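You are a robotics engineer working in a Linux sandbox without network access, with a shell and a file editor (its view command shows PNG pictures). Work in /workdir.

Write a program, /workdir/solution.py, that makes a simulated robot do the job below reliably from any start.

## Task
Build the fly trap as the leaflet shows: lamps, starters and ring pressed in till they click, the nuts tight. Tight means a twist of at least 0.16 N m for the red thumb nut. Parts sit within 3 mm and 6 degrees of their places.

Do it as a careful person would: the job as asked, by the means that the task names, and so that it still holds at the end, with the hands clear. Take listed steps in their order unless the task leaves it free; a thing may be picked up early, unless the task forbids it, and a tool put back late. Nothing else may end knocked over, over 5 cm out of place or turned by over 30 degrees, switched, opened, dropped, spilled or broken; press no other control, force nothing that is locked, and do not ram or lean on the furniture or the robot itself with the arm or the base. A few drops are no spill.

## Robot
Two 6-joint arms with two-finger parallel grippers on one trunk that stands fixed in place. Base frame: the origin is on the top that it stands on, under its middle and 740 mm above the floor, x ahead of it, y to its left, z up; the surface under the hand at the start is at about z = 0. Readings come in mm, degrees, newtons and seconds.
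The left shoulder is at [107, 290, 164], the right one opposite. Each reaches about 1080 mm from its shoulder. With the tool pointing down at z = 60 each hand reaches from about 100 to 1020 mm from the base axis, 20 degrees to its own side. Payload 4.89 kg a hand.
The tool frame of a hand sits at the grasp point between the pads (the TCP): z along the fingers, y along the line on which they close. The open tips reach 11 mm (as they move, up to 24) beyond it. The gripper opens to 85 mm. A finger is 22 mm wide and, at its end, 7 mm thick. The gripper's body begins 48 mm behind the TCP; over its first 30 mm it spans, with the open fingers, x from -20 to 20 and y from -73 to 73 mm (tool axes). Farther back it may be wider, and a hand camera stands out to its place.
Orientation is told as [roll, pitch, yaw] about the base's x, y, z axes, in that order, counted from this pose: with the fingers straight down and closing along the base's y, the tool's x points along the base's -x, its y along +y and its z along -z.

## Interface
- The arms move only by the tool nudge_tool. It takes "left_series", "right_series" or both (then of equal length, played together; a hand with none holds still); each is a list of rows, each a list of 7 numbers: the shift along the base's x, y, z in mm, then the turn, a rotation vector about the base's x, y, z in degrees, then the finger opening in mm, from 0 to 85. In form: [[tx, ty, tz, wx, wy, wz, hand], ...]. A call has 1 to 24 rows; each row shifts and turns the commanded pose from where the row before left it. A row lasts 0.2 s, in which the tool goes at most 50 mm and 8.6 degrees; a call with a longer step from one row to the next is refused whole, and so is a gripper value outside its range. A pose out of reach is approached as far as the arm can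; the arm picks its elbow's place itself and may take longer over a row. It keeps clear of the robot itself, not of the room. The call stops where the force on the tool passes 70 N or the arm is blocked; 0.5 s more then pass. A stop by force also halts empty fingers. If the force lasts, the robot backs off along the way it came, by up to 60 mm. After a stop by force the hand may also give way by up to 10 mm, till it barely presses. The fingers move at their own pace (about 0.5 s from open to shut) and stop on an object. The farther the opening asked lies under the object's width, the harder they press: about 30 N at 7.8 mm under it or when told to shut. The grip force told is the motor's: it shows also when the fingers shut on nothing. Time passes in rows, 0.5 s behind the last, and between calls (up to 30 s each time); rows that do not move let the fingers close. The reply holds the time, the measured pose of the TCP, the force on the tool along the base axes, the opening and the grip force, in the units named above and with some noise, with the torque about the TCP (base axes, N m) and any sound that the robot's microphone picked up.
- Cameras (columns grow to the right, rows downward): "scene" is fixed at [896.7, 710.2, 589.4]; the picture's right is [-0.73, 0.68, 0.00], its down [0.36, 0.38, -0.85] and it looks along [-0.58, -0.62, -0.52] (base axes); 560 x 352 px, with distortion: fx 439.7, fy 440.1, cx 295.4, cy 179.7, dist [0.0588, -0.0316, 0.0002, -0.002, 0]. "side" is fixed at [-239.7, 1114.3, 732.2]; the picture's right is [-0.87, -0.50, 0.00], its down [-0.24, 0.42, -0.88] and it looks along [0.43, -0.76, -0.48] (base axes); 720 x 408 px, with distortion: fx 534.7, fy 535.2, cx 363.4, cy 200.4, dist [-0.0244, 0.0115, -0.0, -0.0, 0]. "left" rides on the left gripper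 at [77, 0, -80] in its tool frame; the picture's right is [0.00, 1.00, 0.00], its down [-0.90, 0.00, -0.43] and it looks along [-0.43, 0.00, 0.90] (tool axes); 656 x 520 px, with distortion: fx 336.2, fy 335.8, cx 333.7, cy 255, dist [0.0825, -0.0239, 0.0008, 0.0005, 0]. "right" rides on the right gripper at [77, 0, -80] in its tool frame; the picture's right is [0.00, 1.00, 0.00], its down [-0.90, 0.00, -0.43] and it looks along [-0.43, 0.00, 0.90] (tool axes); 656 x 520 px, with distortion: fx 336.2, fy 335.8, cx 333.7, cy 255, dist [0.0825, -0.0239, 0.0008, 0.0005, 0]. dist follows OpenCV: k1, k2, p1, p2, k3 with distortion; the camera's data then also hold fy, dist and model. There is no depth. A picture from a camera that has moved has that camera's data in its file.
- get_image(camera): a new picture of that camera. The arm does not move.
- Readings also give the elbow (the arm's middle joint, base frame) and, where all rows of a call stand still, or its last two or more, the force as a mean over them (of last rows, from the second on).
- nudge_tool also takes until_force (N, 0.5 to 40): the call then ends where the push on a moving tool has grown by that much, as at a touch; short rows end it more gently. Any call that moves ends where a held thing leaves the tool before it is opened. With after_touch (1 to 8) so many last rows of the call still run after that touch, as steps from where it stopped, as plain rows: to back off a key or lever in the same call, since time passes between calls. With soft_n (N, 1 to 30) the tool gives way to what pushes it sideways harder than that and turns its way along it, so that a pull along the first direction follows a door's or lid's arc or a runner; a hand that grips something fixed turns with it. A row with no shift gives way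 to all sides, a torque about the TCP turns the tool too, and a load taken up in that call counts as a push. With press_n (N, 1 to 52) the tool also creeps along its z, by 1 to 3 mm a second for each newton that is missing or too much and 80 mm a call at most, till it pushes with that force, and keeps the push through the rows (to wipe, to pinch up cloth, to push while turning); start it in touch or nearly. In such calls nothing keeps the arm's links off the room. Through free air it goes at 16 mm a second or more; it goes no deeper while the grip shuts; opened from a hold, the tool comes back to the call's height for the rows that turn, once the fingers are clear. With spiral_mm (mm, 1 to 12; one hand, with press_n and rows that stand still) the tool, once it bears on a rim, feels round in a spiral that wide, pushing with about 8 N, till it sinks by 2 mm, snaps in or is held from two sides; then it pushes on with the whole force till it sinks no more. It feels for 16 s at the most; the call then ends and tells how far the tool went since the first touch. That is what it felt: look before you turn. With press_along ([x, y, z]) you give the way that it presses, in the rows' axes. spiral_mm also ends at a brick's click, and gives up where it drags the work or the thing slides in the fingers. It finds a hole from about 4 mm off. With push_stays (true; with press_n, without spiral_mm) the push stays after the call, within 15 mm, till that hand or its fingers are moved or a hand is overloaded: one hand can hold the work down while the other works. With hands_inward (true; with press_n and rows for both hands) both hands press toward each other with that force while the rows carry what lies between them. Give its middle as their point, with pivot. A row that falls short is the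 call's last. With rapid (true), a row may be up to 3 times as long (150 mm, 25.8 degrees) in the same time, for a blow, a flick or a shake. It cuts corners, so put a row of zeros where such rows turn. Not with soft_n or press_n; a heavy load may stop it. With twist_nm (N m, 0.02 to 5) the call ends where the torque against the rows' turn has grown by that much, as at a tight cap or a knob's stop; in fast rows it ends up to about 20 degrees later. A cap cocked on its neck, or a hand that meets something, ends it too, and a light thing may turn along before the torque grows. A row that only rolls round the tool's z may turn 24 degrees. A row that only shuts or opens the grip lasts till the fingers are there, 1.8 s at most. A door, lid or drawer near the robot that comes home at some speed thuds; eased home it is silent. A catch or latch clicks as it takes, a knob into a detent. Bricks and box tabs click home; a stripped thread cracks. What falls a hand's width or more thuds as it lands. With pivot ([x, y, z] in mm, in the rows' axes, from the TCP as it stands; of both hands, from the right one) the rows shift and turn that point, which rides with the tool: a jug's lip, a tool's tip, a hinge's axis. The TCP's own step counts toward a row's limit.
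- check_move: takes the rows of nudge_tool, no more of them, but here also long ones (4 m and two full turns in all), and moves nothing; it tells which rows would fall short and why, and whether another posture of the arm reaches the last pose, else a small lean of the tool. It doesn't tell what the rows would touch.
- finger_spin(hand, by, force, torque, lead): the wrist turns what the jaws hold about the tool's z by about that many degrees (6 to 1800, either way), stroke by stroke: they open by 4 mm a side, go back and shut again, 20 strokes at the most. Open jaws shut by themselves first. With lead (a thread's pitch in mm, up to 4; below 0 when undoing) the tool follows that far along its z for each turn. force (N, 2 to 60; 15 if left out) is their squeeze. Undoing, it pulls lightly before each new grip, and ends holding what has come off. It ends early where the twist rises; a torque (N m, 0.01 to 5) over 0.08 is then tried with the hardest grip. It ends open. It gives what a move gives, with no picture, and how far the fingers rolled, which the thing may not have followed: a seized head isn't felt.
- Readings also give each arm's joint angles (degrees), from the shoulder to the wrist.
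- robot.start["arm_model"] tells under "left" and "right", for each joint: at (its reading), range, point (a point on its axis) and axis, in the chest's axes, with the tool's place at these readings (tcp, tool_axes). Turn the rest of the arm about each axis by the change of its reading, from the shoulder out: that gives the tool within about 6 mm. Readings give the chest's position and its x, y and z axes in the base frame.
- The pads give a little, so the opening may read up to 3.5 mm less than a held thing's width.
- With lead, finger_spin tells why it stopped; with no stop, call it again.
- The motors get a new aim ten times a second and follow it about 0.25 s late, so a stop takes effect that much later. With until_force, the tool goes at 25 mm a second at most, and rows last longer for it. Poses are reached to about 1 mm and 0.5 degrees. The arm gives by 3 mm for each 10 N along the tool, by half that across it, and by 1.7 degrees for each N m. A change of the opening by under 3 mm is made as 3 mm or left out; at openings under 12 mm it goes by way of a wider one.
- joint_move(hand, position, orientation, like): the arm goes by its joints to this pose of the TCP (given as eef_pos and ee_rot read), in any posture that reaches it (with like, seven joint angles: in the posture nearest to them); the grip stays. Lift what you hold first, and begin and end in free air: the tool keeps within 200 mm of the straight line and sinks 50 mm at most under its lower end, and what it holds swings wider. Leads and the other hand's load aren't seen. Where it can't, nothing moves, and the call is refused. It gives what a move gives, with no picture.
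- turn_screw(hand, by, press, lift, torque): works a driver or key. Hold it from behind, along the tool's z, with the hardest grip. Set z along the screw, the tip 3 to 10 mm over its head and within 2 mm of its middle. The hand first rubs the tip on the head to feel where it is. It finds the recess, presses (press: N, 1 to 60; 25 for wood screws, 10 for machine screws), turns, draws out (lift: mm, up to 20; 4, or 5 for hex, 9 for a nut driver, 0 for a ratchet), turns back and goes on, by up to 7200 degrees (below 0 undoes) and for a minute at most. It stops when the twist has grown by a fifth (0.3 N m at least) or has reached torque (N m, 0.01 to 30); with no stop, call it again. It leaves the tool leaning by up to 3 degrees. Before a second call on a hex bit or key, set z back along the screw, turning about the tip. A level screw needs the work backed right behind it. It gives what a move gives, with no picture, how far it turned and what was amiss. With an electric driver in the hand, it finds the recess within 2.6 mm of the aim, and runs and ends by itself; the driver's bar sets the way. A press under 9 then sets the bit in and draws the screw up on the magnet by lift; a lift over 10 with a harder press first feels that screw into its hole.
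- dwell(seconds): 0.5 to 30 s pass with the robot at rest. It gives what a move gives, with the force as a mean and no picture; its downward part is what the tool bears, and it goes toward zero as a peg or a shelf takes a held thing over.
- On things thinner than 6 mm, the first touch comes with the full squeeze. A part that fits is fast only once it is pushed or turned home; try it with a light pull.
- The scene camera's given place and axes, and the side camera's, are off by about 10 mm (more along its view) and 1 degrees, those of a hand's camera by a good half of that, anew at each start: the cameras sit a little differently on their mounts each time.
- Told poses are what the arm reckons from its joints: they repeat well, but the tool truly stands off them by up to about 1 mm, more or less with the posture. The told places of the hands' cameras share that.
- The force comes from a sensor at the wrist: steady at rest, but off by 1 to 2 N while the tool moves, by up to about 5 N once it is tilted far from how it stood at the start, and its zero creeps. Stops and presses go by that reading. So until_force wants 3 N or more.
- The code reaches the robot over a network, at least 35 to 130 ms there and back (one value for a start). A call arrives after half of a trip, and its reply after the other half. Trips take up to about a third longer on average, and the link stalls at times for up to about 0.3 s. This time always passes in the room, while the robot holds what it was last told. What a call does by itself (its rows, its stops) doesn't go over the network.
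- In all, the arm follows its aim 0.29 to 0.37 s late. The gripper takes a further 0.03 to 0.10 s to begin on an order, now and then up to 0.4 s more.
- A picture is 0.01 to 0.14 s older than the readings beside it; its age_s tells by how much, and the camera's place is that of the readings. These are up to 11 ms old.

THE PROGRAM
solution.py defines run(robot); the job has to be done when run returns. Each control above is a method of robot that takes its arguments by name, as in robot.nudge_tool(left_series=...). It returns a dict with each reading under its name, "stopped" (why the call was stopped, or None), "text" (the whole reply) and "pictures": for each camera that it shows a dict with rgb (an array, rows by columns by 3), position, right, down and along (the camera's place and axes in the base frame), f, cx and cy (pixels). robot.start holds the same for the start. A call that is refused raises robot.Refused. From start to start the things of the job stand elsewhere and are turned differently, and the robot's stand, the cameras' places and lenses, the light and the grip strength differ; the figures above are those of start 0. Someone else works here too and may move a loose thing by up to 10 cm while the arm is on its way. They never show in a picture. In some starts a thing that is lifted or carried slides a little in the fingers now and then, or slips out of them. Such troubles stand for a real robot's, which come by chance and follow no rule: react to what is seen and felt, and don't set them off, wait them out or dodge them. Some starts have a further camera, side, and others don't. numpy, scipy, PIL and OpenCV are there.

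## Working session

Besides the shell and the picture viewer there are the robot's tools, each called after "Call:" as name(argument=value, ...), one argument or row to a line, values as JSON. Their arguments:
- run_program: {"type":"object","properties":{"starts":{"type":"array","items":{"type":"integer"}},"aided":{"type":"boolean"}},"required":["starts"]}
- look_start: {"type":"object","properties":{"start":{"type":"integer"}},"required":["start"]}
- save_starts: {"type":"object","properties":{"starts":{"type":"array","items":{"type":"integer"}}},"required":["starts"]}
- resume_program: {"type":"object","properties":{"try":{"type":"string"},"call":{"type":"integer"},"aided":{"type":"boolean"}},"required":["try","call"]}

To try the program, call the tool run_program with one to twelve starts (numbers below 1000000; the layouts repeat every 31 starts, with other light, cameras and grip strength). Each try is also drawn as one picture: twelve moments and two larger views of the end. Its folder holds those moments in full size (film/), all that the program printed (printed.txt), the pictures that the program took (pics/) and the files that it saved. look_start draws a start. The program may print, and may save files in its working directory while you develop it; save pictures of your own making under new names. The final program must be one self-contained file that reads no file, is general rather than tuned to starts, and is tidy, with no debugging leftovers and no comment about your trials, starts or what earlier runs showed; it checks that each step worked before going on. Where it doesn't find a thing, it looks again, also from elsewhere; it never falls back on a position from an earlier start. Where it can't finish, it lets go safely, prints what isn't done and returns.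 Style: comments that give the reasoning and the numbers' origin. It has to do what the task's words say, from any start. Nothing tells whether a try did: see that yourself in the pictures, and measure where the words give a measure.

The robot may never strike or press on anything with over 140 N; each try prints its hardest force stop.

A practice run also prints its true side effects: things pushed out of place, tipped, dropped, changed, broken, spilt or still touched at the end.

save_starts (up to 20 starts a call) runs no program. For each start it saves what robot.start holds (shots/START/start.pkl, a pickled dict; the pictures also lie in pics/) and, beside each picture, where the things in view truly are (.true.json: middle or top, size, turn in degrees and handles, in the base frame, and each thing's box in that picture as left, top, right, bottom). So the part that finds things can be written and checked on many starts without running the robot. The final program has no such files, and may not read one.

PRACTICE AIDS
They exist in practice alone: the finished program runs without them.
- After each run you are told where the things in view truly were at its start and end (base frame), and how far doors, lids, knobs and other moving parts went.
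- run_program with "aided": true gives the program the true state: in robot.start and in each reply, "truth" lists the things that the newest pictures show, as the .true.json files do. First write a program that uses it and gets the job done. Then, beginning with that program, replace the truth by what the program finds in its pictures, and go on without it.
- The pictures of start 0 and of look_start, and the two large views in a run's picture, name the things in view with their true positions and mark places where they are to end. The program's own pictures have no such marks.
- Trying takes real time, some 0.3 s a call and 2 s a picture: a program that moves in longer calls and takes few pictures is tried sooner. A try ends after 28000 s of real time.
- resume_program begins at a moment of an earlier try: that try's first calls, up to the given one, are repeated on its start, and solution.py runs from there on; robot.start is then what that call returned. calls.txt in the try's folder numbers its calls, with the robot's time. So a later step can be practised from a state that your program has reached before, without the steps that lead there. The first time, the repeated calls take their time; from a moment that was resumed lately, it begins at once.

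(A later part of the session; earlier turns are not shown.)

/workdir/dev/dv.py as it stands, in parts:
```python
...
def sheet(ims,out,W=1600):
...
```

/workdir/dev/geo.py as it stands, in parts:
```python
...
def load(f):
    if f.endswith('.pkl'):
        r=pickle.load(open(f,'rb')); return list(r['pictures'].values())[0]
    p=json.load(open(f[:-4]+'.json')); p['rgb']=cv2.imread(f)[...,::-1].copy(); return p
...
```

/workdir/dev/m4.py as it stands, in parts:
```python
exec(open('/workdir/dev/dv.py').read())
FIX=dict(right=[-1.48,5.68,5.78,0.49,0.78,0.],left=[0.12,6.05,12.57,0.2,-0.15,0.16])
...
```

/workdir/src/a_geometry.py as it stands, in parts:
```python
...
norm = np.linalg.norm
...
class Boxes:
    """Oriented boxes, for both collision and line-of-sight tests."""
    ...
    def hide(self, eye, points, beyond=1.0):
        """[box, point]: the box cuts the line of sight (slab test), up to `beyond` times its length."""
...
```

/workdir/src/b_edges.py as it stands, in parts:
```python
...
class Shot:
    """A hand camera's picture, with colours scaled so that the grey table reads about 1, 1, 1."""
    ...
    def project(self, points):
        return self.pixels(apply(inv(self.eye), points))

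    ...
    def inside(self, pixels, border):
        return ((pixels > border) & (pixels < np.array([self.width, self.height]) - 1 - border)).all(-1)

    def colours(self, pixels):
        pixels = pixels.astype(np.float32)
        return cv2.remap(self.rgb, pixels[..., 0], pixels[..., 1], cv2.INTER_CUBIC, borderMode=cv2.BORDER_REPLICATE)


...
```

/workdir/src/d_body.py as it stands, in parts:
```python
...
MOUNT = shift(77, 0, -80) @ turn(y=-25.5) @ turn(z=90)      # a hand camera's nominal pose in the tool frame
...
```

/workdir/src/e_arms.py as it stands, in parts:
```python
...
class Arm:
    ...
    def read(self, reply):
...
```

Call:
run_program(
  starts=[0,1,2,3,4,5,6,7,8,9,10,11],
)

```text
start 0: the program ran to its end; ended at 21 s after 15 calls; force stops 0; side effects: none; picture: runs/007_start0/film.png
truly, at the start (base frame, mm): wide grille middle [483.0, 280.0, 59.0], turned -90.0 degrees; narrow grille middle [411.0, 341.0, 59.0], turned -90.0 degrees; wide grille middle [519.0, 280.0, 59.0], turned -90.0 degrees; narrow grille middle [411.0, 219.0, 59.0], turned -90.0 degrees; yellow trap card middle [447.0, 280.0, 59.0], turned -90.0 degrees; grooved post middle [347.0, 362.0, 72.0], turned -96.0 degrees; grooved post middle [343.0, 327.0, 72.0], turned -96.0 degrees; grooved post middle [340.0, 291.0, 72.0], turned -96.0 degrees; grooved post middle [336.0, 255.0, 72.0], turned -96.0 degrees; fly trap roof middle [438.0, -331.0, 12.0], turned -97.0 degrees; orange catch tray middle [183.0, -118.0, 10.0], turned -110.0 degrees; blue lamp middle [382.0, 473.0, 8.0], turned 118.0 degrees; lamp starter middle [241.0, 363.0, 11.0], turned -93.0 degrees; blue lamp middle [607.0, 285.0, 8.0], turned -172.0 degrees; lamp starter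 middle [535.0, 24.0, 11.0], turned 163.0 degrees; red thumb nut middle [229.0, -443.0, 8.0], turned -57.0 degrees
truly, at the end (base frame, mm): wide grille middle [483.0, 280.0, 59.0], turned -90.0 degrees; narrow grille middle [411.0, 341.0, 59.0], turned -90.0 degrees; wide grille middle [519.0, 280.0, 59.0], turned -90.0 degrees; narrow grille middle [411.0, 219.0, 59.0], turned -90.0 degrees; yellow trap card middle [447.0, 280.0, 59.0], turned -90.0 degrees; grooved post middle [347.0, 362.0, 72.0], turned -96.0 degrees; grooved post middle [343.0, 327.0, 72.0], turned -96.0 degrees; grooved post middle [340.0, 291.0, 72.0], turned -96.0 degrees; grooved post middle [336.0, 255.0, 72.0], turned -96.0 degrees; fly trap roof middle [438.0, -331.0, 12.0], turned -97.0 degrees; orange catch tray middle [183.0, -118.0, 10.0], turned -110.0 degrees; blue lamp middle [382.0, 473.0, 8.0], turned 118.0 degrees; lamp starter middle [241.0, 363.0, 11.0], turned -93.0 degrees; blue lamp middle [607.0, 285.0, 8.0], turned -172.0 degrees; lamp starter middle [535.0, 24.0, 11.0], turned 163.0 degrees; red thumb nut middle [229.0, -443.0, 8.0], turned -57.0 degrees
/workdir/runs/007_start0 True 2
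[4 5s] left 280 400 [315.5 400.6 435. ] 0.05
[6 8s] right 280 -390 [ 315.2 -389.4  434.5] 0.06
[8 10s] left 540 380 [574.4 379.6 435.1] 0.05
[10 13s] right 520 -380 [ 555.4 -380.1  434.1] 0.05
[12 16s] left 330 30 [364.8  29.4 434.7] 0.06
[15 21s] right 300 -60 [334.5 -59.9 434.7] 0.07
[15 21s] trouble out of the right arm's reach

start 1: the program ran to its end; ended at 21 s after 15 calls; force stops 0; side effects: none; picture: runs/007_start1/film.png
truly, at the start (base frame, mm): wide grille middle [477.0, 237.0, 59.0], turned -90.0 degrees; narrow grille middle [405.0, 298.0, 59.0], turned -90.0 degrees; wide grille middle [513.0, 237.0, 59.0], turned -90.0 degrees; narrow grille middle [404.0, 176.0, 59.0], turned -90.0 degrees; yellow trap card middle [441.0, 237.0, 59.0], turned -90.0 degrees; grooved post middle [336.0, 314.0, 72.0], turned -92.0 degrees; grooved post middle [335.0, 278.0, 72.0], turned -92.0 degrees; grooved post middle [333.0, 242.0, 72.0], turned -92.0 degrees; grooved post middle [332.0, 206.0, 72.0], turned -92.0 degrees; fly trap roof middle [449.0, -337.0, 12.0], turned -94.0 degrees; orange catch tray middle [207.0, -54.0, 10.0], turned 8.0 degrees; blue lamp middle [232.0, 153.0, 8.0], turned 10.0 degrees; lamp starter middle [665.0, 101.0, 11.0], turned -82.0 degrees; blue lamp middle [521.0, 9.0, 8.0], turned -64.0 degrees; lamp starter middle [127.0, 305.0, 11.0], turned 23.0 degrees; red thumb nut middle [203.0, -248.0, 8.0], turned 140.0 degrees
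truly, at the end (base frame, mm): wide grille middle [477.0, 237.0, 59.0], turned -90.0 degrees; narrow grille middle [405.0, 298.0, 59.0], turned -90.0 degrees; wide grille middle [513.0, 237.0, 59.0], turned -90.0 degrees; narrow grille middle [404.0, 176.0, 59.0], turned -90.0 degrees; yellow trap card middle [441.0, 237.0, 59.0], turned -90.0 degrees; grooved post middle [336.0, 314.0, 72.0], turned -92.0 degrees; grooved post middle [335.0, 278.0, 72.0], turned -92.0 degrees; grooved post middle [333.0, 242.0, 72.0], turned -92.0 degrees; grooved post middle [332.0, 206.0, 72.0], turned -92.0 degrees; fly trap roof middle [449.0, -337.0, 12.0], turned -94.0 degrees; orange catch tray middle [207.0, -54.0, 10.0], turned 8.0 degrees; blue lamp middle [232.0, 153.0, 8.0], turned 10.0 degrees; lamp starter middle [665.0, 101.0, 11.0], turned -82.0 degrees; blue lamp middle [521.0, 9.0, 8.0], turned -64.0 degrees; lamp starter middle [127.0, 305.0, 11.0], turned 23.0 degrees; red thumb nut middle [203.0, -248.0, 8.0], turned 140.0 degrees
/workdir/runs/007_start1 True 2
[4 5s] left 280 400 [315.2 400.2 435.2] 0.05
[6 8s] right 280 -390 [ 315.4 -390.5  435.2] 0.06
[8 10s] left 540 380 [575.2 380.5 434.1] 0.05
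[10 12s] right 520 -380 [ 555.  -379.2  434.7] 0.05
[12 15s] left 330 30 [365.   29.6 434.5] 0.05
[15 21s] right 300 -60 [335.1 -60.7 435. ] 0.07
[15 21s] trouble out of the right arm's reach

start 2: the program ran to its end; ended at 21 s after 14 calls; force stops 0; side effects: none; picture: runs/007_start2/film.png
truly, at the start (base frame, mm): wide grille middle [467.0, 373.0, 59.0], turned -92.0 degrees; narrow grille middle [396.0, 436.0, 59.0], turned -92.0 degrees; wide grille middle [503.0, 372.0, 59.0], turned -92.0 degrees; narrow grille middle [393.0, 314.0, 59.0], turned -92.0 degrees; yellow trap card middle [431.0, 374.0, 59.0], turned -92.0 degrees; grooved post middle [332.0, 476.0, 72.0], turned -90.0 degrees; grooved post middle [332.0, 440.0, 72.0], turned -90.0 degrees; grooved post middle [332.0, 404.0, 72.0], turned -90.0 degrees; grooved post middle [332.0, 368.0, 72.0], turned -90.0 degrees; fly trap roof middle [425.0, -267.0, 12.0], turned -90.0 degrees; orange catch tray middle [177.0, -25.0, 10.0], turned -89.0 degrees; blue lamp middle [479.0, 551.0, 8.0], turned 115.0 degrees; lamp starter middle [307.0, 573.0, 11.0], turned -154.0 degrees; blue lamp middle [611.0, 130.0, 8.0], turned 24.0 degrees; lamp starter middle [237.0, 245.0, 11.0], turned -168.0 degrees; red thumb nut middle [422.0, -411.0, 8.0], turned 178.0 degrees
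truly, at the end (base frame, mm): wide grille middle [467.0, 373.0, 59.0], turned -92.0 degrees; narrow grille middle [396.0, 436.0, 59.0], turned -92.0 degrees; wide grille middle [503.0, 372.0, 59.0], turned -92.0 degrees; narrow grille middle [393.0, 314.0, 59.0], turned -92.0 degrees; yellow trap card middle [431.0, 374.0, 59.0], turned -92.0 degrees; grooved post middle [332.0, 476.0, 72.0], turned -90.0 degrees; grooved post middle [332.0, 440.0, 72.0], turned -90.0 degrees; grooved post middle [332.0, 404.0, 72.0], turned -90.0 degrees; grooved post middle [332.0, 368.0, 72.0], turned -90.0 degrees; fly trap roof middle [425.0, -267.0, 12.0], turned -90.0 degrees; orange catch tray middle [177.0, -25.0, 10.0], turned -89.0 degrees; blue lamp middle [479.0, 551.0, 8.0], turned 115.0 degrees; lamp starter middle [307.0, 573.0, 11.0], turned -154.0 degrees; blue lamp middle [611.0, 130.0, 8.0], turned 24.0 degrees; lamp starter middle [237.0, 245.0, 11.0], turned -168.0 degrees; red thumb nut middle [422.0, -411.0, 8.0], turned 178.0 degrees
/workdir/runs/007_start2 True 2
[4 6s] left 280 400 [313.8 400.3 435.2] 0.06
[6 9s] right 280 -390 [ 314.2 -389.8  435.5] 0.06
[8 11s] left 540 380 [576.  379.4 434.5] 0.05
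[9 13s] trouble the right arm did not arrive (stopped in row 6 (right hand): the arm was blocked; the commanded pose is now the measured one)
[11 16s] left 330 30 [365.1  30.4 434.4] 0.05
[14 21s] right 300 -60 [334.3 -60.5 434.1] 0.07
[14 21s] trouble out of the right arm's reach

start 3: the program ran to its end; ended at 21 s after 15 calls; force stops 0; side effects: none; picture: runs/007_start3/film.png
truly, at the start (base frame, mm): wide grille middle [492.0, 232.0, 59.0], turned -91.0 degrees; narrow grille middle [421.0, 295.0, 59.0], turned -91.0 degrees; wide grille middle [528.0, 232.0, 59.0], turned -91.0 degrees; narrow grille middle [419.0, 173.0, 59.0], turned -91.0 degrees; yellow trap card middle [456.0, 233.0, 59.0], turned -91.0 degrees; grooved post middle [358.0, 351.0, 72.0], turned -94.0 degrees; grooved post middle [355.0, 315.0, 72.0], turned -94.0 degrees; grooved post middle [353.0, 279.0, 72.0], turned -94.0 degrees; grooved post middle [351.0, 243.0, 72.0], turned -94.0 degrees; fly trap roof middle [465.0, -325.0, 12.0], turned -90.0 degrees; orange catch tray middle [124.0, -250.0, 10.0], turned -30.0 degrees; blue lamp middle [145.0, -57.0, 8.0], turned -87.0 degrees; lamp starter middle [515.0, 54.0, 11.0], turned 58.0 degrees; blue lamp middle [137.0, 261.0, 8.0], turned 119.0 degrees; lamp starter middle [251.0, 85.0, 11.0], turned -21.0 degrees; red thumb nut middle [223.0, -316.0, 8.0], turned 148.0 degrees
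truly, at the end (base frame, mm): wide grille middle [492.0, 232.0, 59.0], turned -91.0 degrees; narrow grille middle [421.0, 295.0, 59.0], turned -91.0 degrees; wide grille middle [528.0, 232.0, 59.0], turned -91.0 degrees; narrow grille middle [419.0, 173.0, 59.0], turned -91.0 degrees; yellow trap card middle [456.0, 233.0, 59.0], turned -91.0 degrees; grooved post middle [358.0, 351.0, 72.0], turned -94.0 degrees; grooved post middle [355.0, 315.0, 72.0], turned -94.0 degrees; grooved post middle [353.0, 279.0, 72.0], turned -94.0 degrees; grooved post middle [351.0, 243.0, 72.0], turned -94.0 degrees; fly trap roof middle [465.0, -325.0, 12.0], turned -90.0 degrees; orange catch tray middle [124.0, -250.0, 10.0], turned -30.0 degrees; blue lamp middle [145.0, -57.0, 8.0], turned -87.0 degrees; lamp starter middle [515.0, 54.0, 11.0], turned 58.0 degrees; blue lamp middle [137.0, 261.0, 8.0], turned 119.0 degrees; lamp starter middle [251.0, 85.0, 11.0], turned -21.0 degrees; red thumb nut middle [223.0, -316.0, 8.0], turned 148.0 degrees
/workdir/runs/007_start3 True 2
[4 5s] left 280 400 [314.8 399.6 434.4] 0.06
[6 8s] right 280 -390 [ 314.9 -389.4  434.7] 0.06
[8 11s] left 540 380 [574.9 380.4 434.8] 0.05
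[10 13s] right 520 -380 [ 555.8 -380.7  435.1] 0.05
[12 16s] left 330 30 [364.6  30.3 434.5] 0.05
[15 21s] right 300 -60 [334.7 -60.1 434.3] 0.07
[15 21s] trouble out of the right arm's reach

start 4: the program ran to its end; ended at 22 s after 15 calls; force stops 0; side effects: none; picture: runs/007_start4/film.png
truly, at the start (base frame, mm): wide grille middle [538.0, 331.0, 59.0], turned -63.0 degrees; narrow grille middle [446.0, 354.0, 59.0], turned -63.0 degrees; wide grille middle [570.0, 348.0, 59.0], turned -63.0 degrees; narrow grille middle [501.0, 245.0, 59.0], turned -63.0 degrees; yellow trap card middle [506.0, 315.0, 59.0], turned -63.0 degrees; grooved post middle [353.0, 447.0, 72.0], turned -90.0 degrees; grooved post middle [353.0, 411.0, 72.0], turned -90.0 degrees; grooved post middle [353.0, 375.0, 72.0], turned -90.0 degrees; grooved post middle [353.0, 339.0, 72.0], turned -90.0 degrees; fly trap roof middle [452.0, -193.0, 12.0], turned -90.0 degrees; orange catch tray middle [172.0, 87.0, 10.0], turned 37.0 degrees; blue lamp middle [220.0, 278.0, 8.0], turned 171.0 degrees; lamp starter middle [544.0, 144.0, 11.0], turned -29.0 degrees; blue lamp middle [286.0, 244.0, 8.0], turned 5.0 degrees; lamp starter middle [97.0, 224.0, 11.0], turned -124.0 degrees; red thumb nut middle [282.0, -183.0, 8.0], turned 106.0 degrees
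truly, at the end (base frame, mm): wide grille middle [538.0, 331.0, 59.0], turned -63.0 degrees; narrow grille middle [446.0, 354.0, 59.0], turned -63.0 degrees; wide grille middle [570.0, 348.0, 59.0], turned -63.0 degrees; narrow grille middle [501.0, 245.0, 59.0], turned -63.0 degrees; yellow trap card middle [506.0, 315.0, 59.0], turned -63.0 degrees; grooved post middle [353.0, 447.0, 72.0], turned -90.0 degrees; grooved post middle [353.0, 411.0, 72.0], turned -90.0 degrees; grooved post middle [353.0, 375.0, 72.0], turned -90.0 degrees; grooved post middle [353.0, 339.0, 72.0], turned -90.0 degrees; fly trap roof middle [452.0, -193.0, 12.0], turned -90.0 degrees; orange catch tray middle [172.0, 87.0, 10.0], turned 37.0 degrees; blue lamp middle [220.0, 278.0, 8.0], turned 171.0 degrees; lamp starter middle [544.0, 144.0, 11.0], turned -29.0 degrees; blue lamp middle [286.0, 244.0, 8.0], turned 5.0 degrees; lamp starter middle [97.0, 224.0, 11.0], turned -124.0 degrees; red thumb nut middle [282.0, -183.0, 8.0], turned 106.0 degrees
/workdir/runs/007_start4 True 2
[4 5s] left 280 400 [315.4 400.8 435.2] 0.05
[6 8s] right 280 -390 [ 315.3 -389.6  434.9] 0.06
[8 11s] left 540 380 [574.5 379.6 434.2] 0.05
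[10 13s] right 520 -380 [ 554.7 -379.5  433.9] 0.05
[12 16s] left 330 30 [365.6  29.6 435.5] 0.06
[15 22s] right 300 -60 [335.1 -60.1 435.4] 0.07
[15 22s] trouble out of the right arm's reach

start 5: the program ran to its end; ended at 22 s after 15 calls; force stops 0; side effects: none; picture: runs/007_start5/film.png
truly, at the start (base frame, mm): wide grille middle [511.0, 168.0, 59.0], turned -97.0 degrees; narrow grille middle [447.0, 237.0, 59.0], turned -97.0 degrees; wide grille middle [547.0, 164.0, 59.0], turned -97.0 degrees; narrow grille middle [433.0, 116.0, 59.0], turned -97.0 degrees; yellow trap card middle [476.0, 173.0, 59.0], turned -97.0 degrees; grooved post middle [370.0, 292.0, 72.0], turned -94.0 degrees; grooved post middle [368.0, 256.0, 72.0], turned -94.0 degrees; grooved post middle [365.0, 220.0, 72.0], turned -94.0 degrees; grooved post middle [362.0, 184.0, 72.0], turned -94.0 degrees; fly trap roof middle [465.0, -425.0, 12.0], turned -90.0 degrees; orange catch tray middle [122.0, -235.0, 10.0], turned -172.0 degrees; blue lamp middle [86.0, 161.0, 8.0], turned 105.0 degrees; lamp starter middle [236.0, -110.0, 11.0], turned 40.0 degrees; blue lamp middle [101.0, -90.0, 8.0], turned -66.0 degrees; lamp starter middle [258.0, 266.0, 11.0], turned -161.0 degrees; red thumb nut middle [285.0, -467.0, 8.0], turned -13.0 degrees
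truly, at the end (base frame, mm): wide grille middle [511.0, 168.0, 59.0], turned -97.0 degrees; narrow grille middle [447.0, 237.0, 59.0], turned -97.0 degrees; wide grille middle [547.0, 164.0, 59.0], turned -97.0 degrees; narrow grille middle [433.0, 116.0, 59.0], turned -97.0 degrees; yellow trap card middle [476.0, 173.0, 59.0], turned -97.0 degrees; grooved post middle [370.0, 292.0, 72.0], turned -94.0 degrees; grooved post middle [368.0, 256.0, 72.0], turned -94.0 degrees; grooved post middle [365.0, 220.0, 72.0], turned -94.0 degrees; grooved post middle [362.0, 184.0, 72.0], turned -94.0 degrees; fly trap roof middle [465.0, -425.0, 12.0], turned -90.0 degrees; orange catch tray middle [122.0, -235.0, 10.0], turned -172.0 degrees; blue lamp middle [86.0, 161.0, 8.0], turned 105.0 degrees; lamp starter middle [236.0, -110.0, 11.0], turned 40.0 degrees; blue lamp middle [101.0, -90.0, 8.0], turned -66.0 degrees; lamp starter middle [258.0, 266.0, 11.0], turned -161.0 degrees; red thumb nut middle [285.0, -467.0, 8.0], turned -13.0 degrees
/workdir/runs/007_start5 True 2
[4 6s] left 280 400 [314.8 399.9 434.7] 0.06
[6 9s] right 280 -390 [ 315.5 -390.4  434.9] 0.05
[8 11s] left 540 380 [574.9 380.6 434. ] 0.05
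[10 13s] right 520 -380 [ 554.9 -379.1  434.4] 0.05
[12 16s] left 330 30 [365.   29.4 435.1] 0.05
[15 22s] right 300 -60 [334.5 -60.  434.3] 0.07
[15 22s] trouble out of the right arm's reach

start 6: the program ran to its end; ended at 21 s after 15 calls; force stops 0; side effects: none; picture: runs/007_start6/film.png
truly, at the start (base frame, mm): wide grille middle [553.0, 216.0, 59.0], turned -117.0 degrees; narrow grille middle [516.0, 303.0, 59.0], turned -117.0 degrees; wide grille middle [585.0, 200.0, 59.0], turned -117.0 degrees; narrow grille middle [461.0, 194.0, 59.0], turned -117.0 degrees; yellow trap card middle [521.0, 232.0, 59.0], turned -117.0 degrees; grooved post middle [318.0, 322.0, 72.0], turned -81.0 degrees; grooved post middle [324.0, 286.0, 72.0], turned -81.0 degrees; grooved post middle [329.0, 251.0, 72.0], turned -81.0 degrees; grooved post middle [335.0, 215.0, 72.0], turned -81.0 degrees; fly trap roof middle [454.0, -349.0, 12.0], turned -91.0 degrees; orange catch tray middle [285.0, -304.0, 10.0], turned -160.0 degrees; blue lamp middle [204.0, 24.0, 8.0], turned 86.0 degrees; lamp starter middle [155.0, 270.0, 11.0], turned 117.0 degrees; blue lamp middle [407.0, 472.0, 8.0], turned -89.0 degrees; lamp starter middle [204.0, -176.0, 11.0], turned -136.0 degrees; red thumb nut middle [201.0, -487.0, 8.0], turned 133.0 degrees
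truly, at the end (base frame, mm): wide grille middle [553.0, 216.0, 59.0], turned -117.0 degrees; narrow grille middle [516.0, 303.0, 59.0], turned -117.0 degrees; wide grille middle [585.0, 200.0, 59.0], turned -117.0 degrees; narrow grille middle [461.0, 194.0, 59.0], turned -117.0 degrees; yellow trap card middle [521.0, 232.0, 59.0], turned -117.0 degrees; grooved post middle [318.0, 322.0, 72.0], turned -81.0 degrees; grooved post middle [324.0, 286.0, 72.0], turned -81.0 degrees; grooved post middle [329.0, 251.0, 72.0], turned -81.0 degrees; grooved post middle [335.0, 215.0, 72.0], turned -81.0 degrees; fly trap roof middle [454.0, -349.0, 12.0], turned -91.0 degrees; orange catch tray middle [285.0, -304.0, 10.0], turned -160.0 degrees; blue lamp middle [204.0, 24.0, 8.0], turned 86.0 degrees; lamp starter middle [155.0, 270.0, 11.0], turned 117.0 degrees; blue lamp middle [407.0, 472.0, 8.0], turned -89.0 degrees; lamp starter middle [204.0, -176.0, 11.0], turned -136.0 degrees; red thumb nut middle [201.0, -487.0, 8.0], turned 133.0 degrees
/workdir/runs/007_start6 True 2
[4 5s] left 280 400 [314.7 399.6 435. ] 0.05
[6 8s] right 280 -390 [ 315.  -389.5  434.3] 0.06
[8 10s] left 540 380 [574.2 379.7 433.5] 0.05
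[10 13s] right 520 -380 [ 555.4 -380.5  434.9] 0.05
[12 16s] left 330 30 [365.2  30.5 434.8] 0.05
[15 21s] right 300 -60 [334.8 -60.1 434.2] 0.08
[15 21s] trouble out of the right arm's reach

start 7: the program ran to its end; ended at 22 s after 15 calls; force stops 0; side effects: none; picture: runs/007_start7/film.png
truly, at the start (base frame, mm): wide grille middle [598.0, 189.0, 59.0], turned -86.0 degrees; narrow grille middle [522.0, 244.0, 59.0], turned -86.0 degrees; wide grille middle [634.0, 191.0, 59.0], turned -86.0 degrees; narrow grille middle [531.0, 122.0, 59.0], turned -86.0 degrees; yellow trap card middle [562.0, 186.0, 59.0], turned -86.0 degrees; grooved post middle [410.0, 312.0, 72.0], turned -96.0 degrees; grooved post middle [406.0, 277.0, 72.0], turned -96.0 degrees; grooved post middle [402.0, 241.0, 72.0], turned -96.0 degrees; grooved post middle [398.0, 205.0, 72.0], turned -96.0 degrees; fly trap roof middle [465.0, -325.0, 12.0], turned -90.0 degrees; orange catch tray middle [262.0, -287.0, 10.0], turned 27.0 degrees; blue lamp middle [361.0, 455.0, 8.0], turned -110.0 degrees; lamp starter middle [189.0, 70.0, 11.0], turned -78.0 degrees; blue lamp middle [99.0, 245.0, 8.0], turned -38.0 degrees; lamp starter middle [147.0, 332.0, 11.0], turned -134.0 degrees; red thumb nut middle [322.0, -412.0, 8.0], turned 70.0 degrees
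truly, at the end (base frame, mm): wide grille middle [598.0, 189.0, 59.0], turned -86.0 degrees; narrow grille middle [522.0, 244.0, 59.0], turned -86.0 degrees; wide grille middle [634.0, 191.0, 59.0], turned -86.0 degrees; narrow grille middle [531.0, 122.0, 59.0], turned -86.0 degrees; yellow trap card middle [562.0, 186.0, 59.0], turned -86.0 degrees; grooved post middle [410.0, 312.0, 72.0], turned -96.0 degrees; grooved post middle [406.0, 277.0, 72.0], turned -96.0 degrees; grooved post middle [402.0, 241.0, 72.0], turned -96.0 degrees; grooved post middle [398.0, 205.0, 72.0], turned -96.0 degrees; fly trap roof middle [465.0, -325.0, 12.0], turned -90.0 degrees; orange catch tray middle [262.0, -287.0, 10.0], turned 27.0 degrees; blue lamp middle [361.0, 455.0, 8.0], turned -110.0 degrees; lamp starter middle [189.0, 70.0, 11.0], turned -78.0 degrees; blue lamp middle [99.0, 245.0, 8.0], turned -38.0 degrees; lamp starter middle [147.0, 332.0, 11.0], turned -134.0 degrees; red thumb nut middle [322.0, -412.0, 8.0], turned 70.0 degrees
/workdir/runs/007_start7 True 2
[4 6s] left 280 400 [314.9 400.2 434.7] 0.05
[6 8s] right 280 -390 [ 315.1 -389.7  434.8] 0.06
[8 11s] left 540 380 [575.1 379.5 434.5] 0.05
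[10 13s] right 520 -380 [ 555.4 -379.8  434.4] 0.05
[12 16s] left 330 30 [365.   29.7 435.3] 0.06
[15 22s] right 300 -60 [334.5 -59.9 434.8] 0.07
[15 22s] trouble out of the right arm's reach

start 8: the program ran to its end; ended at 21 s after 15 calls; force stops 0; side effects: none; picture: runs/007_start8/film.png
truly, at the start (base frame, mm): wide grille middle [544.0, 329.0, 59.0], turned -83.0 degrees; narrow grille middle [466.0, 381.0, 59.0], turned -83.0 degrees; wide grille middle [580.0, 333.0, 59.0], turned -83.0 degrees; narrow grille middle [480.0, 260.0, 59.0], turned -83.0 degrees; yellow trap card middle [509.0, 325.0, 59.0], turned -83.0 degrees; grooved post middle [346.0, 456.0, 72.0], turned -87.0 degrees; grooved post middle [348.0, 420.0, 72.0], turned -87.0 degrees; grooved post middle [349.0, 384.0, 72.0], turned -87.0 degrees; grooved post middle [351.0, 348.0, 72.0], turned -87.0 degrees; fly trap roof middle [399.0, -225.0, 12.0], turned -82.0 degrees; orange catch tray middle [160.0, -74.0, 10.0], turned -174.0 degrees; blue lamp middle [359.0, 184.0, 8.0], turned -98.0 degrees; lamp starter middle [124.0, 143.0, 11.0], turned 32.0 degrees; blue lamp middle [209.0, 65.0, 8.0], turned 149.0 degrees; lamp starter middle [280.0, 259.0, 11.0], turned -145.0 degrees; red thumb nut middle [247.0, -237.0, 8.0], turned 86.0 degrees
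truly, at the end (base frame, mm): wide grille middle [544.0, 329.0, 59.0], turned -83.0 degrees; narrow grille middle [466.0, 381.0, 59.0], turned -83.0 degrees; wide grille middle [580.0, 333.0, 59.0], turned -83.0 degrees; narrow grille middle [480.0, 260.0, 59.0], turned -83.0 degrees; yellow trap card middle [509.0, 325.0, 59.0], turned -83.0 degrees; grooved post middle [346.0, 456.0, 72.0], turned -87.0 degrees; grooved post middle [348.0, 420.0, 72.0], turned -87.0 degrees; grooved post middle [349.0, 384.0, 72.0], turned -87.0 degrees; grooved post middle [351.0, 348.0, 72.0], turned -87.0 degrees; fly trap roof middle [399.0, -225.0, 12.0], turned -82.0 degrees; orange catch tray middle [160.0, -74.0, 10.0], turned -174.0 degrees; blue lamp middle [359.0, 184.0, 8.0], turned -98.0 degrees; lamp starter middle [124.0, 143.0, 11.0], turned 32.0 degrees; blue lamp middle [209.0, 65.0, 8.0], turned 149.0 degrees; lamp starter middle [280.0, 259.0, 11.0], turned -145.0 degrees; red thumb nut middle [247.0, -237.0, 8.0], turned 86.0 degrees
/workdir/runs/007_start8 True 2
[4 5s] left 280 400 [315.3 400.  434.9] 0.05
[6 8s] right 280 -390 [ 315.1 -390.4  434.7] 0.06
[8 10s] left 540 380 [574.6 380.1 433.5] 0.06
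[10 12s] right 520 -380 [ 554.5 -379.8  434.3] 0.06
[12 15s] left 330 30 [364.5  30.4 434.3] 0.06
[15 20s] right 300 -60 [335.  -60.1 434.6] 0.08
[15 20s] trouble out of the right arm's reach

start 9: the program ran to its end; ended at 21 s after 15 calls; force stops 0; side effects: none; picture: runs/007_start9/film.png
truly, at the start (base frame, mm): wide grille middle [490.0, 176.0, 59.0], turned -90.0 degrees; narrow grille middle [418.0, 237.0, 59.0], turned -90.0 degrees; wide grille middle [526.0, 176.0, 59.0], turned -90.0 degrees; narrow grille middle [418.0, 115.0, 59.0], turned -90.0 degrees; yellow trap card middle [454.0, 176.0, 59.0], turned -90.0 degrees; grooved post middle [362.0, 311.0, 72.0], turned -95.0 degrees; grooved post middle [358.0, 276.0, 72.0], turned -95.0 degrees; grooved post middle [355.0, 240.0, 72.0], turned -95.0 degrees; grooved post middle [352.0, 204.0, 72.0], turned -95.0 degrees; fly trap roof middle [465.0, -375.0, 12.0], turned -90.0 degrees; orange catch tray middle [240.0, -356.0, 10.0], turned -87.0 degrees; blue lamp middle [267.0, -64.0, 8.0], turned 159.0 degrees; lamp starter middle [126.0, 132.0, 11.0], turned -48.0 degrees; blue lamp middle [268.0, 57.0, 8.0], turned -19.0 degrees; lamp starter middle [503.0, -26.0, 11.0], turned 2.0 degrees; red thumb nut middle [296.0, -266.0, 8.0], turned 52.0 degrees
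truly, at the end (base frame, mm): wide grille middle [490.0, 176.0, 59.0], turned -90.0 degrees; narrow grille middle [418.0, 237.0, 59.0], turned -90.0 degrees; wide grille middle [526.0, 176.0, 59.0], turned -90.0 degrees; narrow grille middle [418.0, 115.0, 59.0], turned -90.0 degrees; yellow trap card middle [454.0, 176.0, 59.0], turned -90.0 degrees; grooved post middle [362.0, 311.0, 72.0], turned -95.0 degrees; grooved post middle [358.0, 276.0, 72.0], turned -95.0 degrees; grooved post middle [355.0, 240.0, 72.0], turned -95.0 degrees; grooved post middle [352.0, 204.0, 72.0], turned -95.0 degrees; fly trap roof middle [465.0, -375.0, 12.0], turned -90.0 degrees; orange catch tray middle [240.0, -356.0, 10.0], turned -87.0 degrees; blue lamp middle [267.0, -64.0, 8.0], turned 159.0 degrees; lamp starter middle [126.0, 132.0, 11.0], turned -48.0 degrees; blue lamp middle [268.0, 57.0, 8.0], turned -19.0 degrees; lamp starter middle [503.0, -26.0, 11.0], turned 2.0 degrees; red thumb nut middle [296.0, -266.0, 8.0], turned 52.0 degrees
/workdir/runs/007_start9 True 2
[4 6s] left 280 400 [315.  400.5 434.6] 0.06
[6 8s] right 280 -390 [ 314.9 -390.   435.7] 0.05
[8 10s] left 540 380 [574.2 380.  434.4] 0.05
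[10 13s] right 520 -380 [ 555.6 -380.   433.6] 0.05
[12 16s] left 330 30 [365.3  30.3 435. ] 0.05
[15 21s] right 300 -60 [334.7 -60.6 434.8] 0.08
[15 21s] trouble out of the right arm's reach

start 10: the program ran to its end; ended at 22 s after 15 calls; force stops 0; side effects: none; picture: runs/007_start10/film.png
truly, at the start (base frame, mm): wide grille middle [465.0, 223.0, 59.0], turned -91.0 degrees; narrow grille middle [394.0, 286.0, 59.0], turned -91.0 degrees; wide grille middle [501.0, 222.0, 59.0], turned -91.0 degrees; narrow grille middle [392.0, 164.0, 59.0], turned -91.0 degrees; yellow trap card middle [429.0, 224.0, 59.0], turned -91.0 degrees; grooved post middle [335.0, 340.0, 72.0], turned -90.0 degrees; grooved post middle [335.0, 304.0, 72.0], turned -90.0 degrees; grooved post middle [335.0, 268.0, 72.0], turned -90.0 degrees; grooved post middle [335.0, 232.0, 72.0], turned -90.0 degrees; fly trap roof middle [452.0, -377.0, 12.0], turned -86.0 degrees; orange catch tray middle [100.0, -129.0, 10.0], turned -136.0 degrees; blue lamp middle [180.0, 62.0, 8.0], turned 6.0 degrees; lamp starter middle [231.0, -20.0, 11.0], turned 91.0 degrees; blue lamp middle [632.0, 142.0, 8.0], turned -161.0 degrees; lamp starter middle [564.0, 165.0, 11.0], turned -69.0 degrees; red thumb nut middle [219.0, -69.0, 8.0], turned -68.0 degrees
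truly, at the end (base frame, mm): wide grille middle [465.0, 223.0, 59.0], turned -91.0 degrees; narrow grille middle [394.0, 286.0, 59.0], turned -91.0 degrees; wide grille middle [501.0, 222.0, 59.0], turned -91.0 degrees; narrow grille middle [392.0, 164.0, 59.0], turned -91.0 degrees; yellow trap card middle [429.0, 224.0, 59.0], turned -91.0 degrees; grooved post middle [335.0, 340.0, 72.0], turned -90.0 degrees; grooved post middle [335.0, 304.0, 72.0], turned -90.0 degrees; grooved post middle [335.0, 268.0, 72.0], turned -90.0 degrees; grooved post middle [335.0, 232.0, 72.0], turned -90.0 degrees; fly trap roof middle [452.0, -377.0, 12.0], turned -86.0 degrees; orange catch tray middle [100.0, -129.0, 10.0], turned -136.0 degrees; blue lamp middle [180.0, 62.0, 8.0], turned 6.0 degrees; lamp starter middle [231.0, -20.0, 11.0], turned 91.0 degrees; blue lamp middle [632.0, 142.0, 8.0], turned -161.0 degrees; lamp starter middle [564.0, 165.0, 11.0], turned -69.0 degrees; red thumb nut middle [219.0, -69.0, 8.0], turned -68.0 degrees
/workdir/runs/007_start10 True 2
[4 6s] left 280 400 [314.3 400.1 435. ] 0.06
[6 8s] right 280 -390 [ 315.4 -389.7  434.4] 0.06
[8 11s] left 540 380 [575.3 379.5 434. ] 0.05
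[10 13s] right 520 -380 [ 554.9 -380.   434. ] 0.05
[12 16s] left 330 30 [364.6  30.  434. ] 0.06
[15 22s] right 300 -60 [334.9 -60.2 435. ] 0.08
[15 22s] trouble out of the right arm's reach

start 11: the program ran to its end; ended at 22 s after 15 calls; force stops 0; side effects: none; picture: runs/007_start11/film.png
truly, at the start (base frame, mm): wide grille middle [496.0, 221.0, 59.0], turned -105.0 degrees; narrow grille middle [443.0, 299.0, 59.0], turned -105.0 degrees; wide grille middle [531.0, 212.0, 59.0], turned -105.0 degrees; narrow grille middle [410.0, 182.0, 59.0], turned -105.0 degrees; yellow trap card middle [461.0, 231.0, 59.0], turned -105.0 degrees; grooved post middle [329.0, 329.0, 72.0], turned -89.0 degrees; grooved post middle [330.0, 293.0, 72.0], turned -89.0 degrees; grooved post middle [330.0, 257.0, 72.0], turned -89.0 degrees; grooved post middle [331.0, 221.0, 72.0], turned -89.0 degrees; fly trap roof middle [434.0, -295.0, 12.0], turned -91.0 degrees; orange catch tray middle [416.0, -548.0, 10.0], turned 70.0 degrees; blue lamp middle [397.0, 411.0, 8.0], turned -82.0 degrees; lamp starter middle [58.0, 165.0, 11.0], turned -144.0 degrees; blue lamp middle [197.0, 12.0, 8.0], turned 175.0 degrees; lamp starter middle [156.0, 371.0, 11.0], turned 80.0 degrees; red thumb nut middle [190.0, -530.0, 8.0], turned -31.0 degrees
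truly, at the end (base frame, mm): wide grille middle [496.0, 221.0, 59.0], turned -105.0 degrees; narrow grille middle [443.0, 299.0, 59.0], turned -105.0 degrees; wide grille middle [531.0, 212.0, 59.0], turned -105.0 degrees; narrow grille middle [410.0, 182.0, 59.0], turned -105.0 degrees; yellow trap card middle [461.0, 231.0, 59.0], turned -105.0 degrees; grooved post middle [329.0, 329.0, 72.0], turned -89.0 degrees; grooved post middle [330.0, 293.0, 72.0], turned -89.0 degrees; grooved post middle [330.0, 257.0, 72.0], turned -89.0 degrees; grooved post middle [331.0, 221.0, 72.0], turned -89.0 degrees; fly trap roof middle [434.0, -295.0, 12.0], turned -91.0 degrees; orange catch tray middle [416.0, -548.0, 10.0], turned 70.0 degrees; blue lamp middle [397.0, 411.0, 8.0], turned -82.0 degrees; lamp starter middle [58.0, 165.0, 11.0], turned -144.0 degrees; blue lamp middle [197.0, 12.0, 8.0], turned 175.0 degrees; lamp starter middle [156.0, 371.0, 11.0], turned 80.0 degrees; red thumb nut middle [190.0, -530.0, 8.0], turned -31.0 degrees
/workdir/runs/007_start11 True 2
[4 5s] left 280 400 [315.4 400.  435.1] 0.05
[6 8s] right 280 -390 [ 315.3 -390.1  434.4] 0.06
[8 11s] left 540 380 [574.4 379.8 433.4] 0.05
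[10 13s] right 520 -380 [ 555.4 -380.1  434.7] 0.05
[12 16s] left 330 30 [365.6  29.6 433.6] 0.06
[15 22s] right 300 -60 [334.3 -60.  434.2] 0.08
[15 22s] trouble out of the right arm's reach
```

```bash
cd /workdir; ls runs/007_start2 runs/007_start2/film; python - <<'E'
import pickle
f=open('runs/007_start2/calls.pkl','rb'); n=0
while True:
    try: c=pickle.load(f)
    except EOFError: break
    if n in (5,9,10): print(n,c[0],len(c[1].get('right_series',[])),c[2]['text'][:900])
    n+=1
E
```

```text
runs/007_start2:
c0004_left.png
c0006_right.png
c0008_left.png
c0011_left.png
c0014_right.png
calls.pkl
calls.txt
film
film.png
pics
printed.txt
shots.pkl
solution.py

runs/007_start2/film:
00_0s.png
01_0s.png
02_6s.png
03_6s.png
04_6s.png
05_11s.png
06_11s.png
07_19s.png
08_19s.png
09_19s.png
10_21s.png
11_21s.png
5 nudge_tool 11 time: 8.7
left_eef_pos: [314.2, 400.3, 435.2]
left_ee_rot: [0.0, 25.3, -0.1]
left_ft_force: [0.6, -0.4, -0.9]
left_wrist_torque: [0.03, 0.16, -0.01]
left_opening: 0.0
left_gripper_force: 19.8
left_joint angles: [-18.8, -17.8, 0.0, 89.1, 47.1, 97.9, -17.2]
left_elbow: [-61.0, 371.0, 568.9]
right_eef_pos: [314.2, -389.8, 435.5]
right_ee_rot: [0.2, 25.5, -0.1]
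right_ft_force: [0.1, 1.2, -0.5]
right_wrist_torque: [-0.21, 0.02, 0.07]
right_opening: 0.0
right_gripper_force: 19.9
right_joint angles: [-17.2, -17.6, 0.0, 88.8, 46.7, 97.1, -15.5]
right_elbow: [-61.0, -375.0, 569.1]
right joints allow a turn about the tool's z of: [190.0, -160.0]
chest position: [0.1, -0.0, 164.1]
chest axes: [[1.0, -0.0001, 0.0], [0.0001, 1.0, 0.0], [0.0, 0.0, 1.0]]
head pan, tilt: [11.6, 62.0]
9 nudge_tool 7 time: 12.9
left_eef_pos: [575.7, 379.9, 434.7]
left_ee_rot: [0.0, 25.8, 0.4]
left_ft_force: [0.7, -0.7, -0.7]
left_wrist_torque: [0.08, 0.17, -0.04]
left_opening: 0.0
left_gripper_force: 20.0
left_joint angles: [-8.8, 20.5, 0.0, 49.5, 44.5, 93.7, -7.6]
left_elbow: [208.1, 436.0, 562.1]
right_eef_pos: [461.7, -382.9, 436.2]
right_ee_rot: [-0.2, 25.6, -0.1]
right_ft_force: [0.3, 1.4, -0.2]
right_wrist_torque: [-0.21, 0.05, 0.06]
right_opening: 0.0
right_gripper_force: 19.5
right_joint angles: [-11.1, 3.0, 0.0, 71.0, 48.8, 94.9, -9.9]
right_elbow: [82.9, -416.9, 588.1]
right joints allow a turn about the tool's z of: [180.0, -160.0]
the right forearm leant on something, up to 40 N
chest position: [0.1, -0.0, 164.1]
chest axes: [[1.0, 0.0001, 0.0001], [-0.0001, 1.0, -0.0001], [-0.0001, 0.0001, 1.0]]
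head pan, tilt: [11.6, 62.0]
stops so far: 1
stopped in row 6 (right hand): the arm was block
10 nudge_tool 0 time: 15.9
left_eef_pos: [365.1, 30.4, 434.4]
left_ee_rot: [0.2, 25.3, 0.0]
left_ft_force: [0.9, -0.3, -0.6]
left_wrist_torque: [0.02, 0.19, 0.0]
left_opening: 0.0
left_gripper_force: 19.4
left_joint angles: [30.0, 11.0, 0.0, 62.7, 51.2, 77.9, 27.5]
left_elbow: [126.2, 373.0, 581.0]
right_eef_pos: [462.5, -382.8, 436.2]
right_ee_rot: [-0.1, 25.5, -0.2]
right_ft_force: [0.0, 0.9, -1.0]
right_wrist_torque: [-0.17, 0.06, 0.05]
right_opening: 0.0
right_gripper_force: 19.4
right_joint angles: [-11.1, 3.1, 0.0, 70.9, 48.8, 94.8, -9.9]
right_elbow: [84.1, -417.9, 587.8]
left joints allow a turn about the tool's z of: [200.0, -140.0]
the right forearm leant on something, up to 11 N
chest position: [0.1, -0.0, 164.1]
chest axes: [[1.0, 0.0, 0.0], [0.0, 1.0, -0.0003], [0.0, 0.0003, 1.0]]
head pan, tilt: [11.6, 62.0]
stops so far: 1
```

View /workdir/runs/007_start2/film.png

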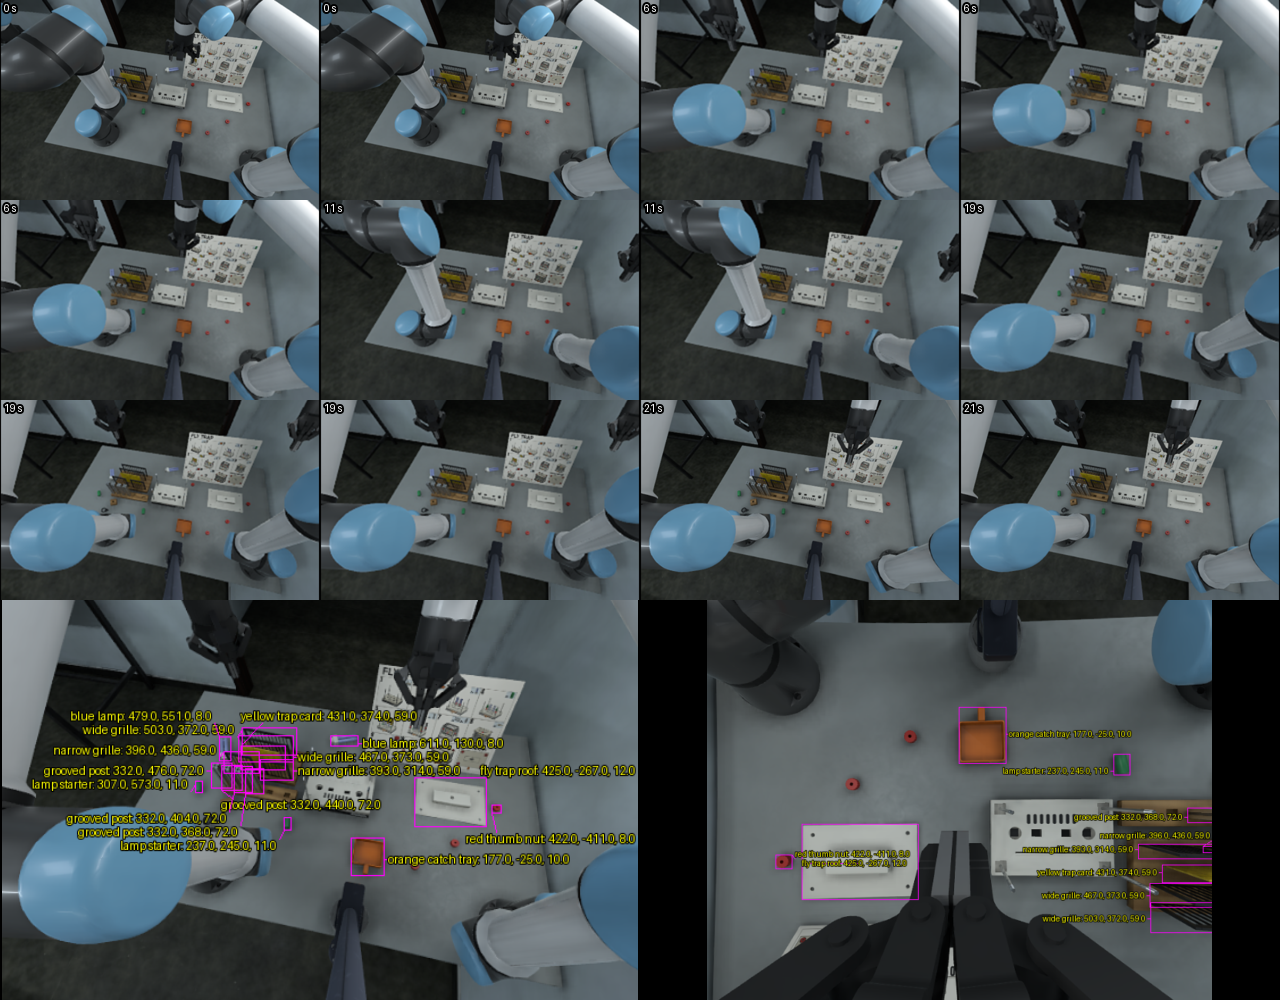

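```bash
cd /workdir; cat >> dev/dv.py <<'E'
def calls(run):
    f=open(f'{run}/calls.pkl','rb'); out=[]
    while True:
        try: out.append(pickle.load(f))
        except EOFError: return out
def picture(run,n,C=None):
    C=C or calls(run); h,p=list(C[n][2]['pictures'].items())[0]; p=dict(p)
    p['rgb']=cv2.imread(f'{run}/c{n:04d}_{h}.png')[...,::-1].copy(); return h,p
def survey_shots(run):
    C=calls(run); out=[]
    for n,h,tool,op,m,hv,ax in pickle.load(open(f'{run}/shots.pkl','rb')):
        s=Shot(picture(run,n,C)[1],tool@MOUNT,tool,op); s.robot=Boxes(m,hv,ax); s.side=h; s.n=n; out.append(s)
    return out
E
python - <<'E'
exec(open('/workdir/dev/dv.py').read())
ims=[]
for k in range(12):
    S=survey_shots(f'runs/007_start{k}')
    xs,ys=np.meshgrid(np.arange(-200,900,3.5),np.arange(900,-900,-3.5),indexing='ij')
    P=np.stack([xs,ys,0*xs],-1)[::-1]
    best=np.full(xs.shape,1e9); im=np.zeros(xs.shape+(3,),np.float32)
    for s in S:
        px=s.project(P); ok=s.inside(px,2)
        hid=np.zeros(xs.shape,bool); q=P[::4,::4]; h=s.robot[13:].hide(s.eye[:3,3],q.reshape(-1,3)).any(0).reshape(q.shape[:2])
        hid=cv2.dilate(cv2.resize(h.astype(np.uint8),xs.shape[::-1],interpolation=0),np.ones((5,5)))>0
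        d=norm(P-s.eye[:3,3],axis=-1); use=ok&~hid&(d<best); best[use]=d[use]; im[use]=s.colours(px)[use]
    im=np.clip(im*110,0,255).astype(np.uint8)[...,::-1].copy()
    for y in (-700,-600,-500,0,500,600,700):
        u=int((900-y)/3.5); cv2.line(im,(u,0),(u,15),(0,255,255)); cv2.line(im,(u,150),(u,160),(0,255,255)); cv2.putText(im,str(y//100),(u-5,28),0,0.4,(0,255,255))
    for x in (-100,0,700,800):
        v=int((900-x)/3.5); cv2.line(im,(0,v),(15,v),(0,255,255)); cv2.line(im,(230,v),(240,v),(0,255,255))
    cv2.putText(im,str(k),(5,20),0,0.7,(0,255,0)); ims.append(im)
sheet(ims,'tmp/a.png',1560)
E
```

```text
(no output)
```

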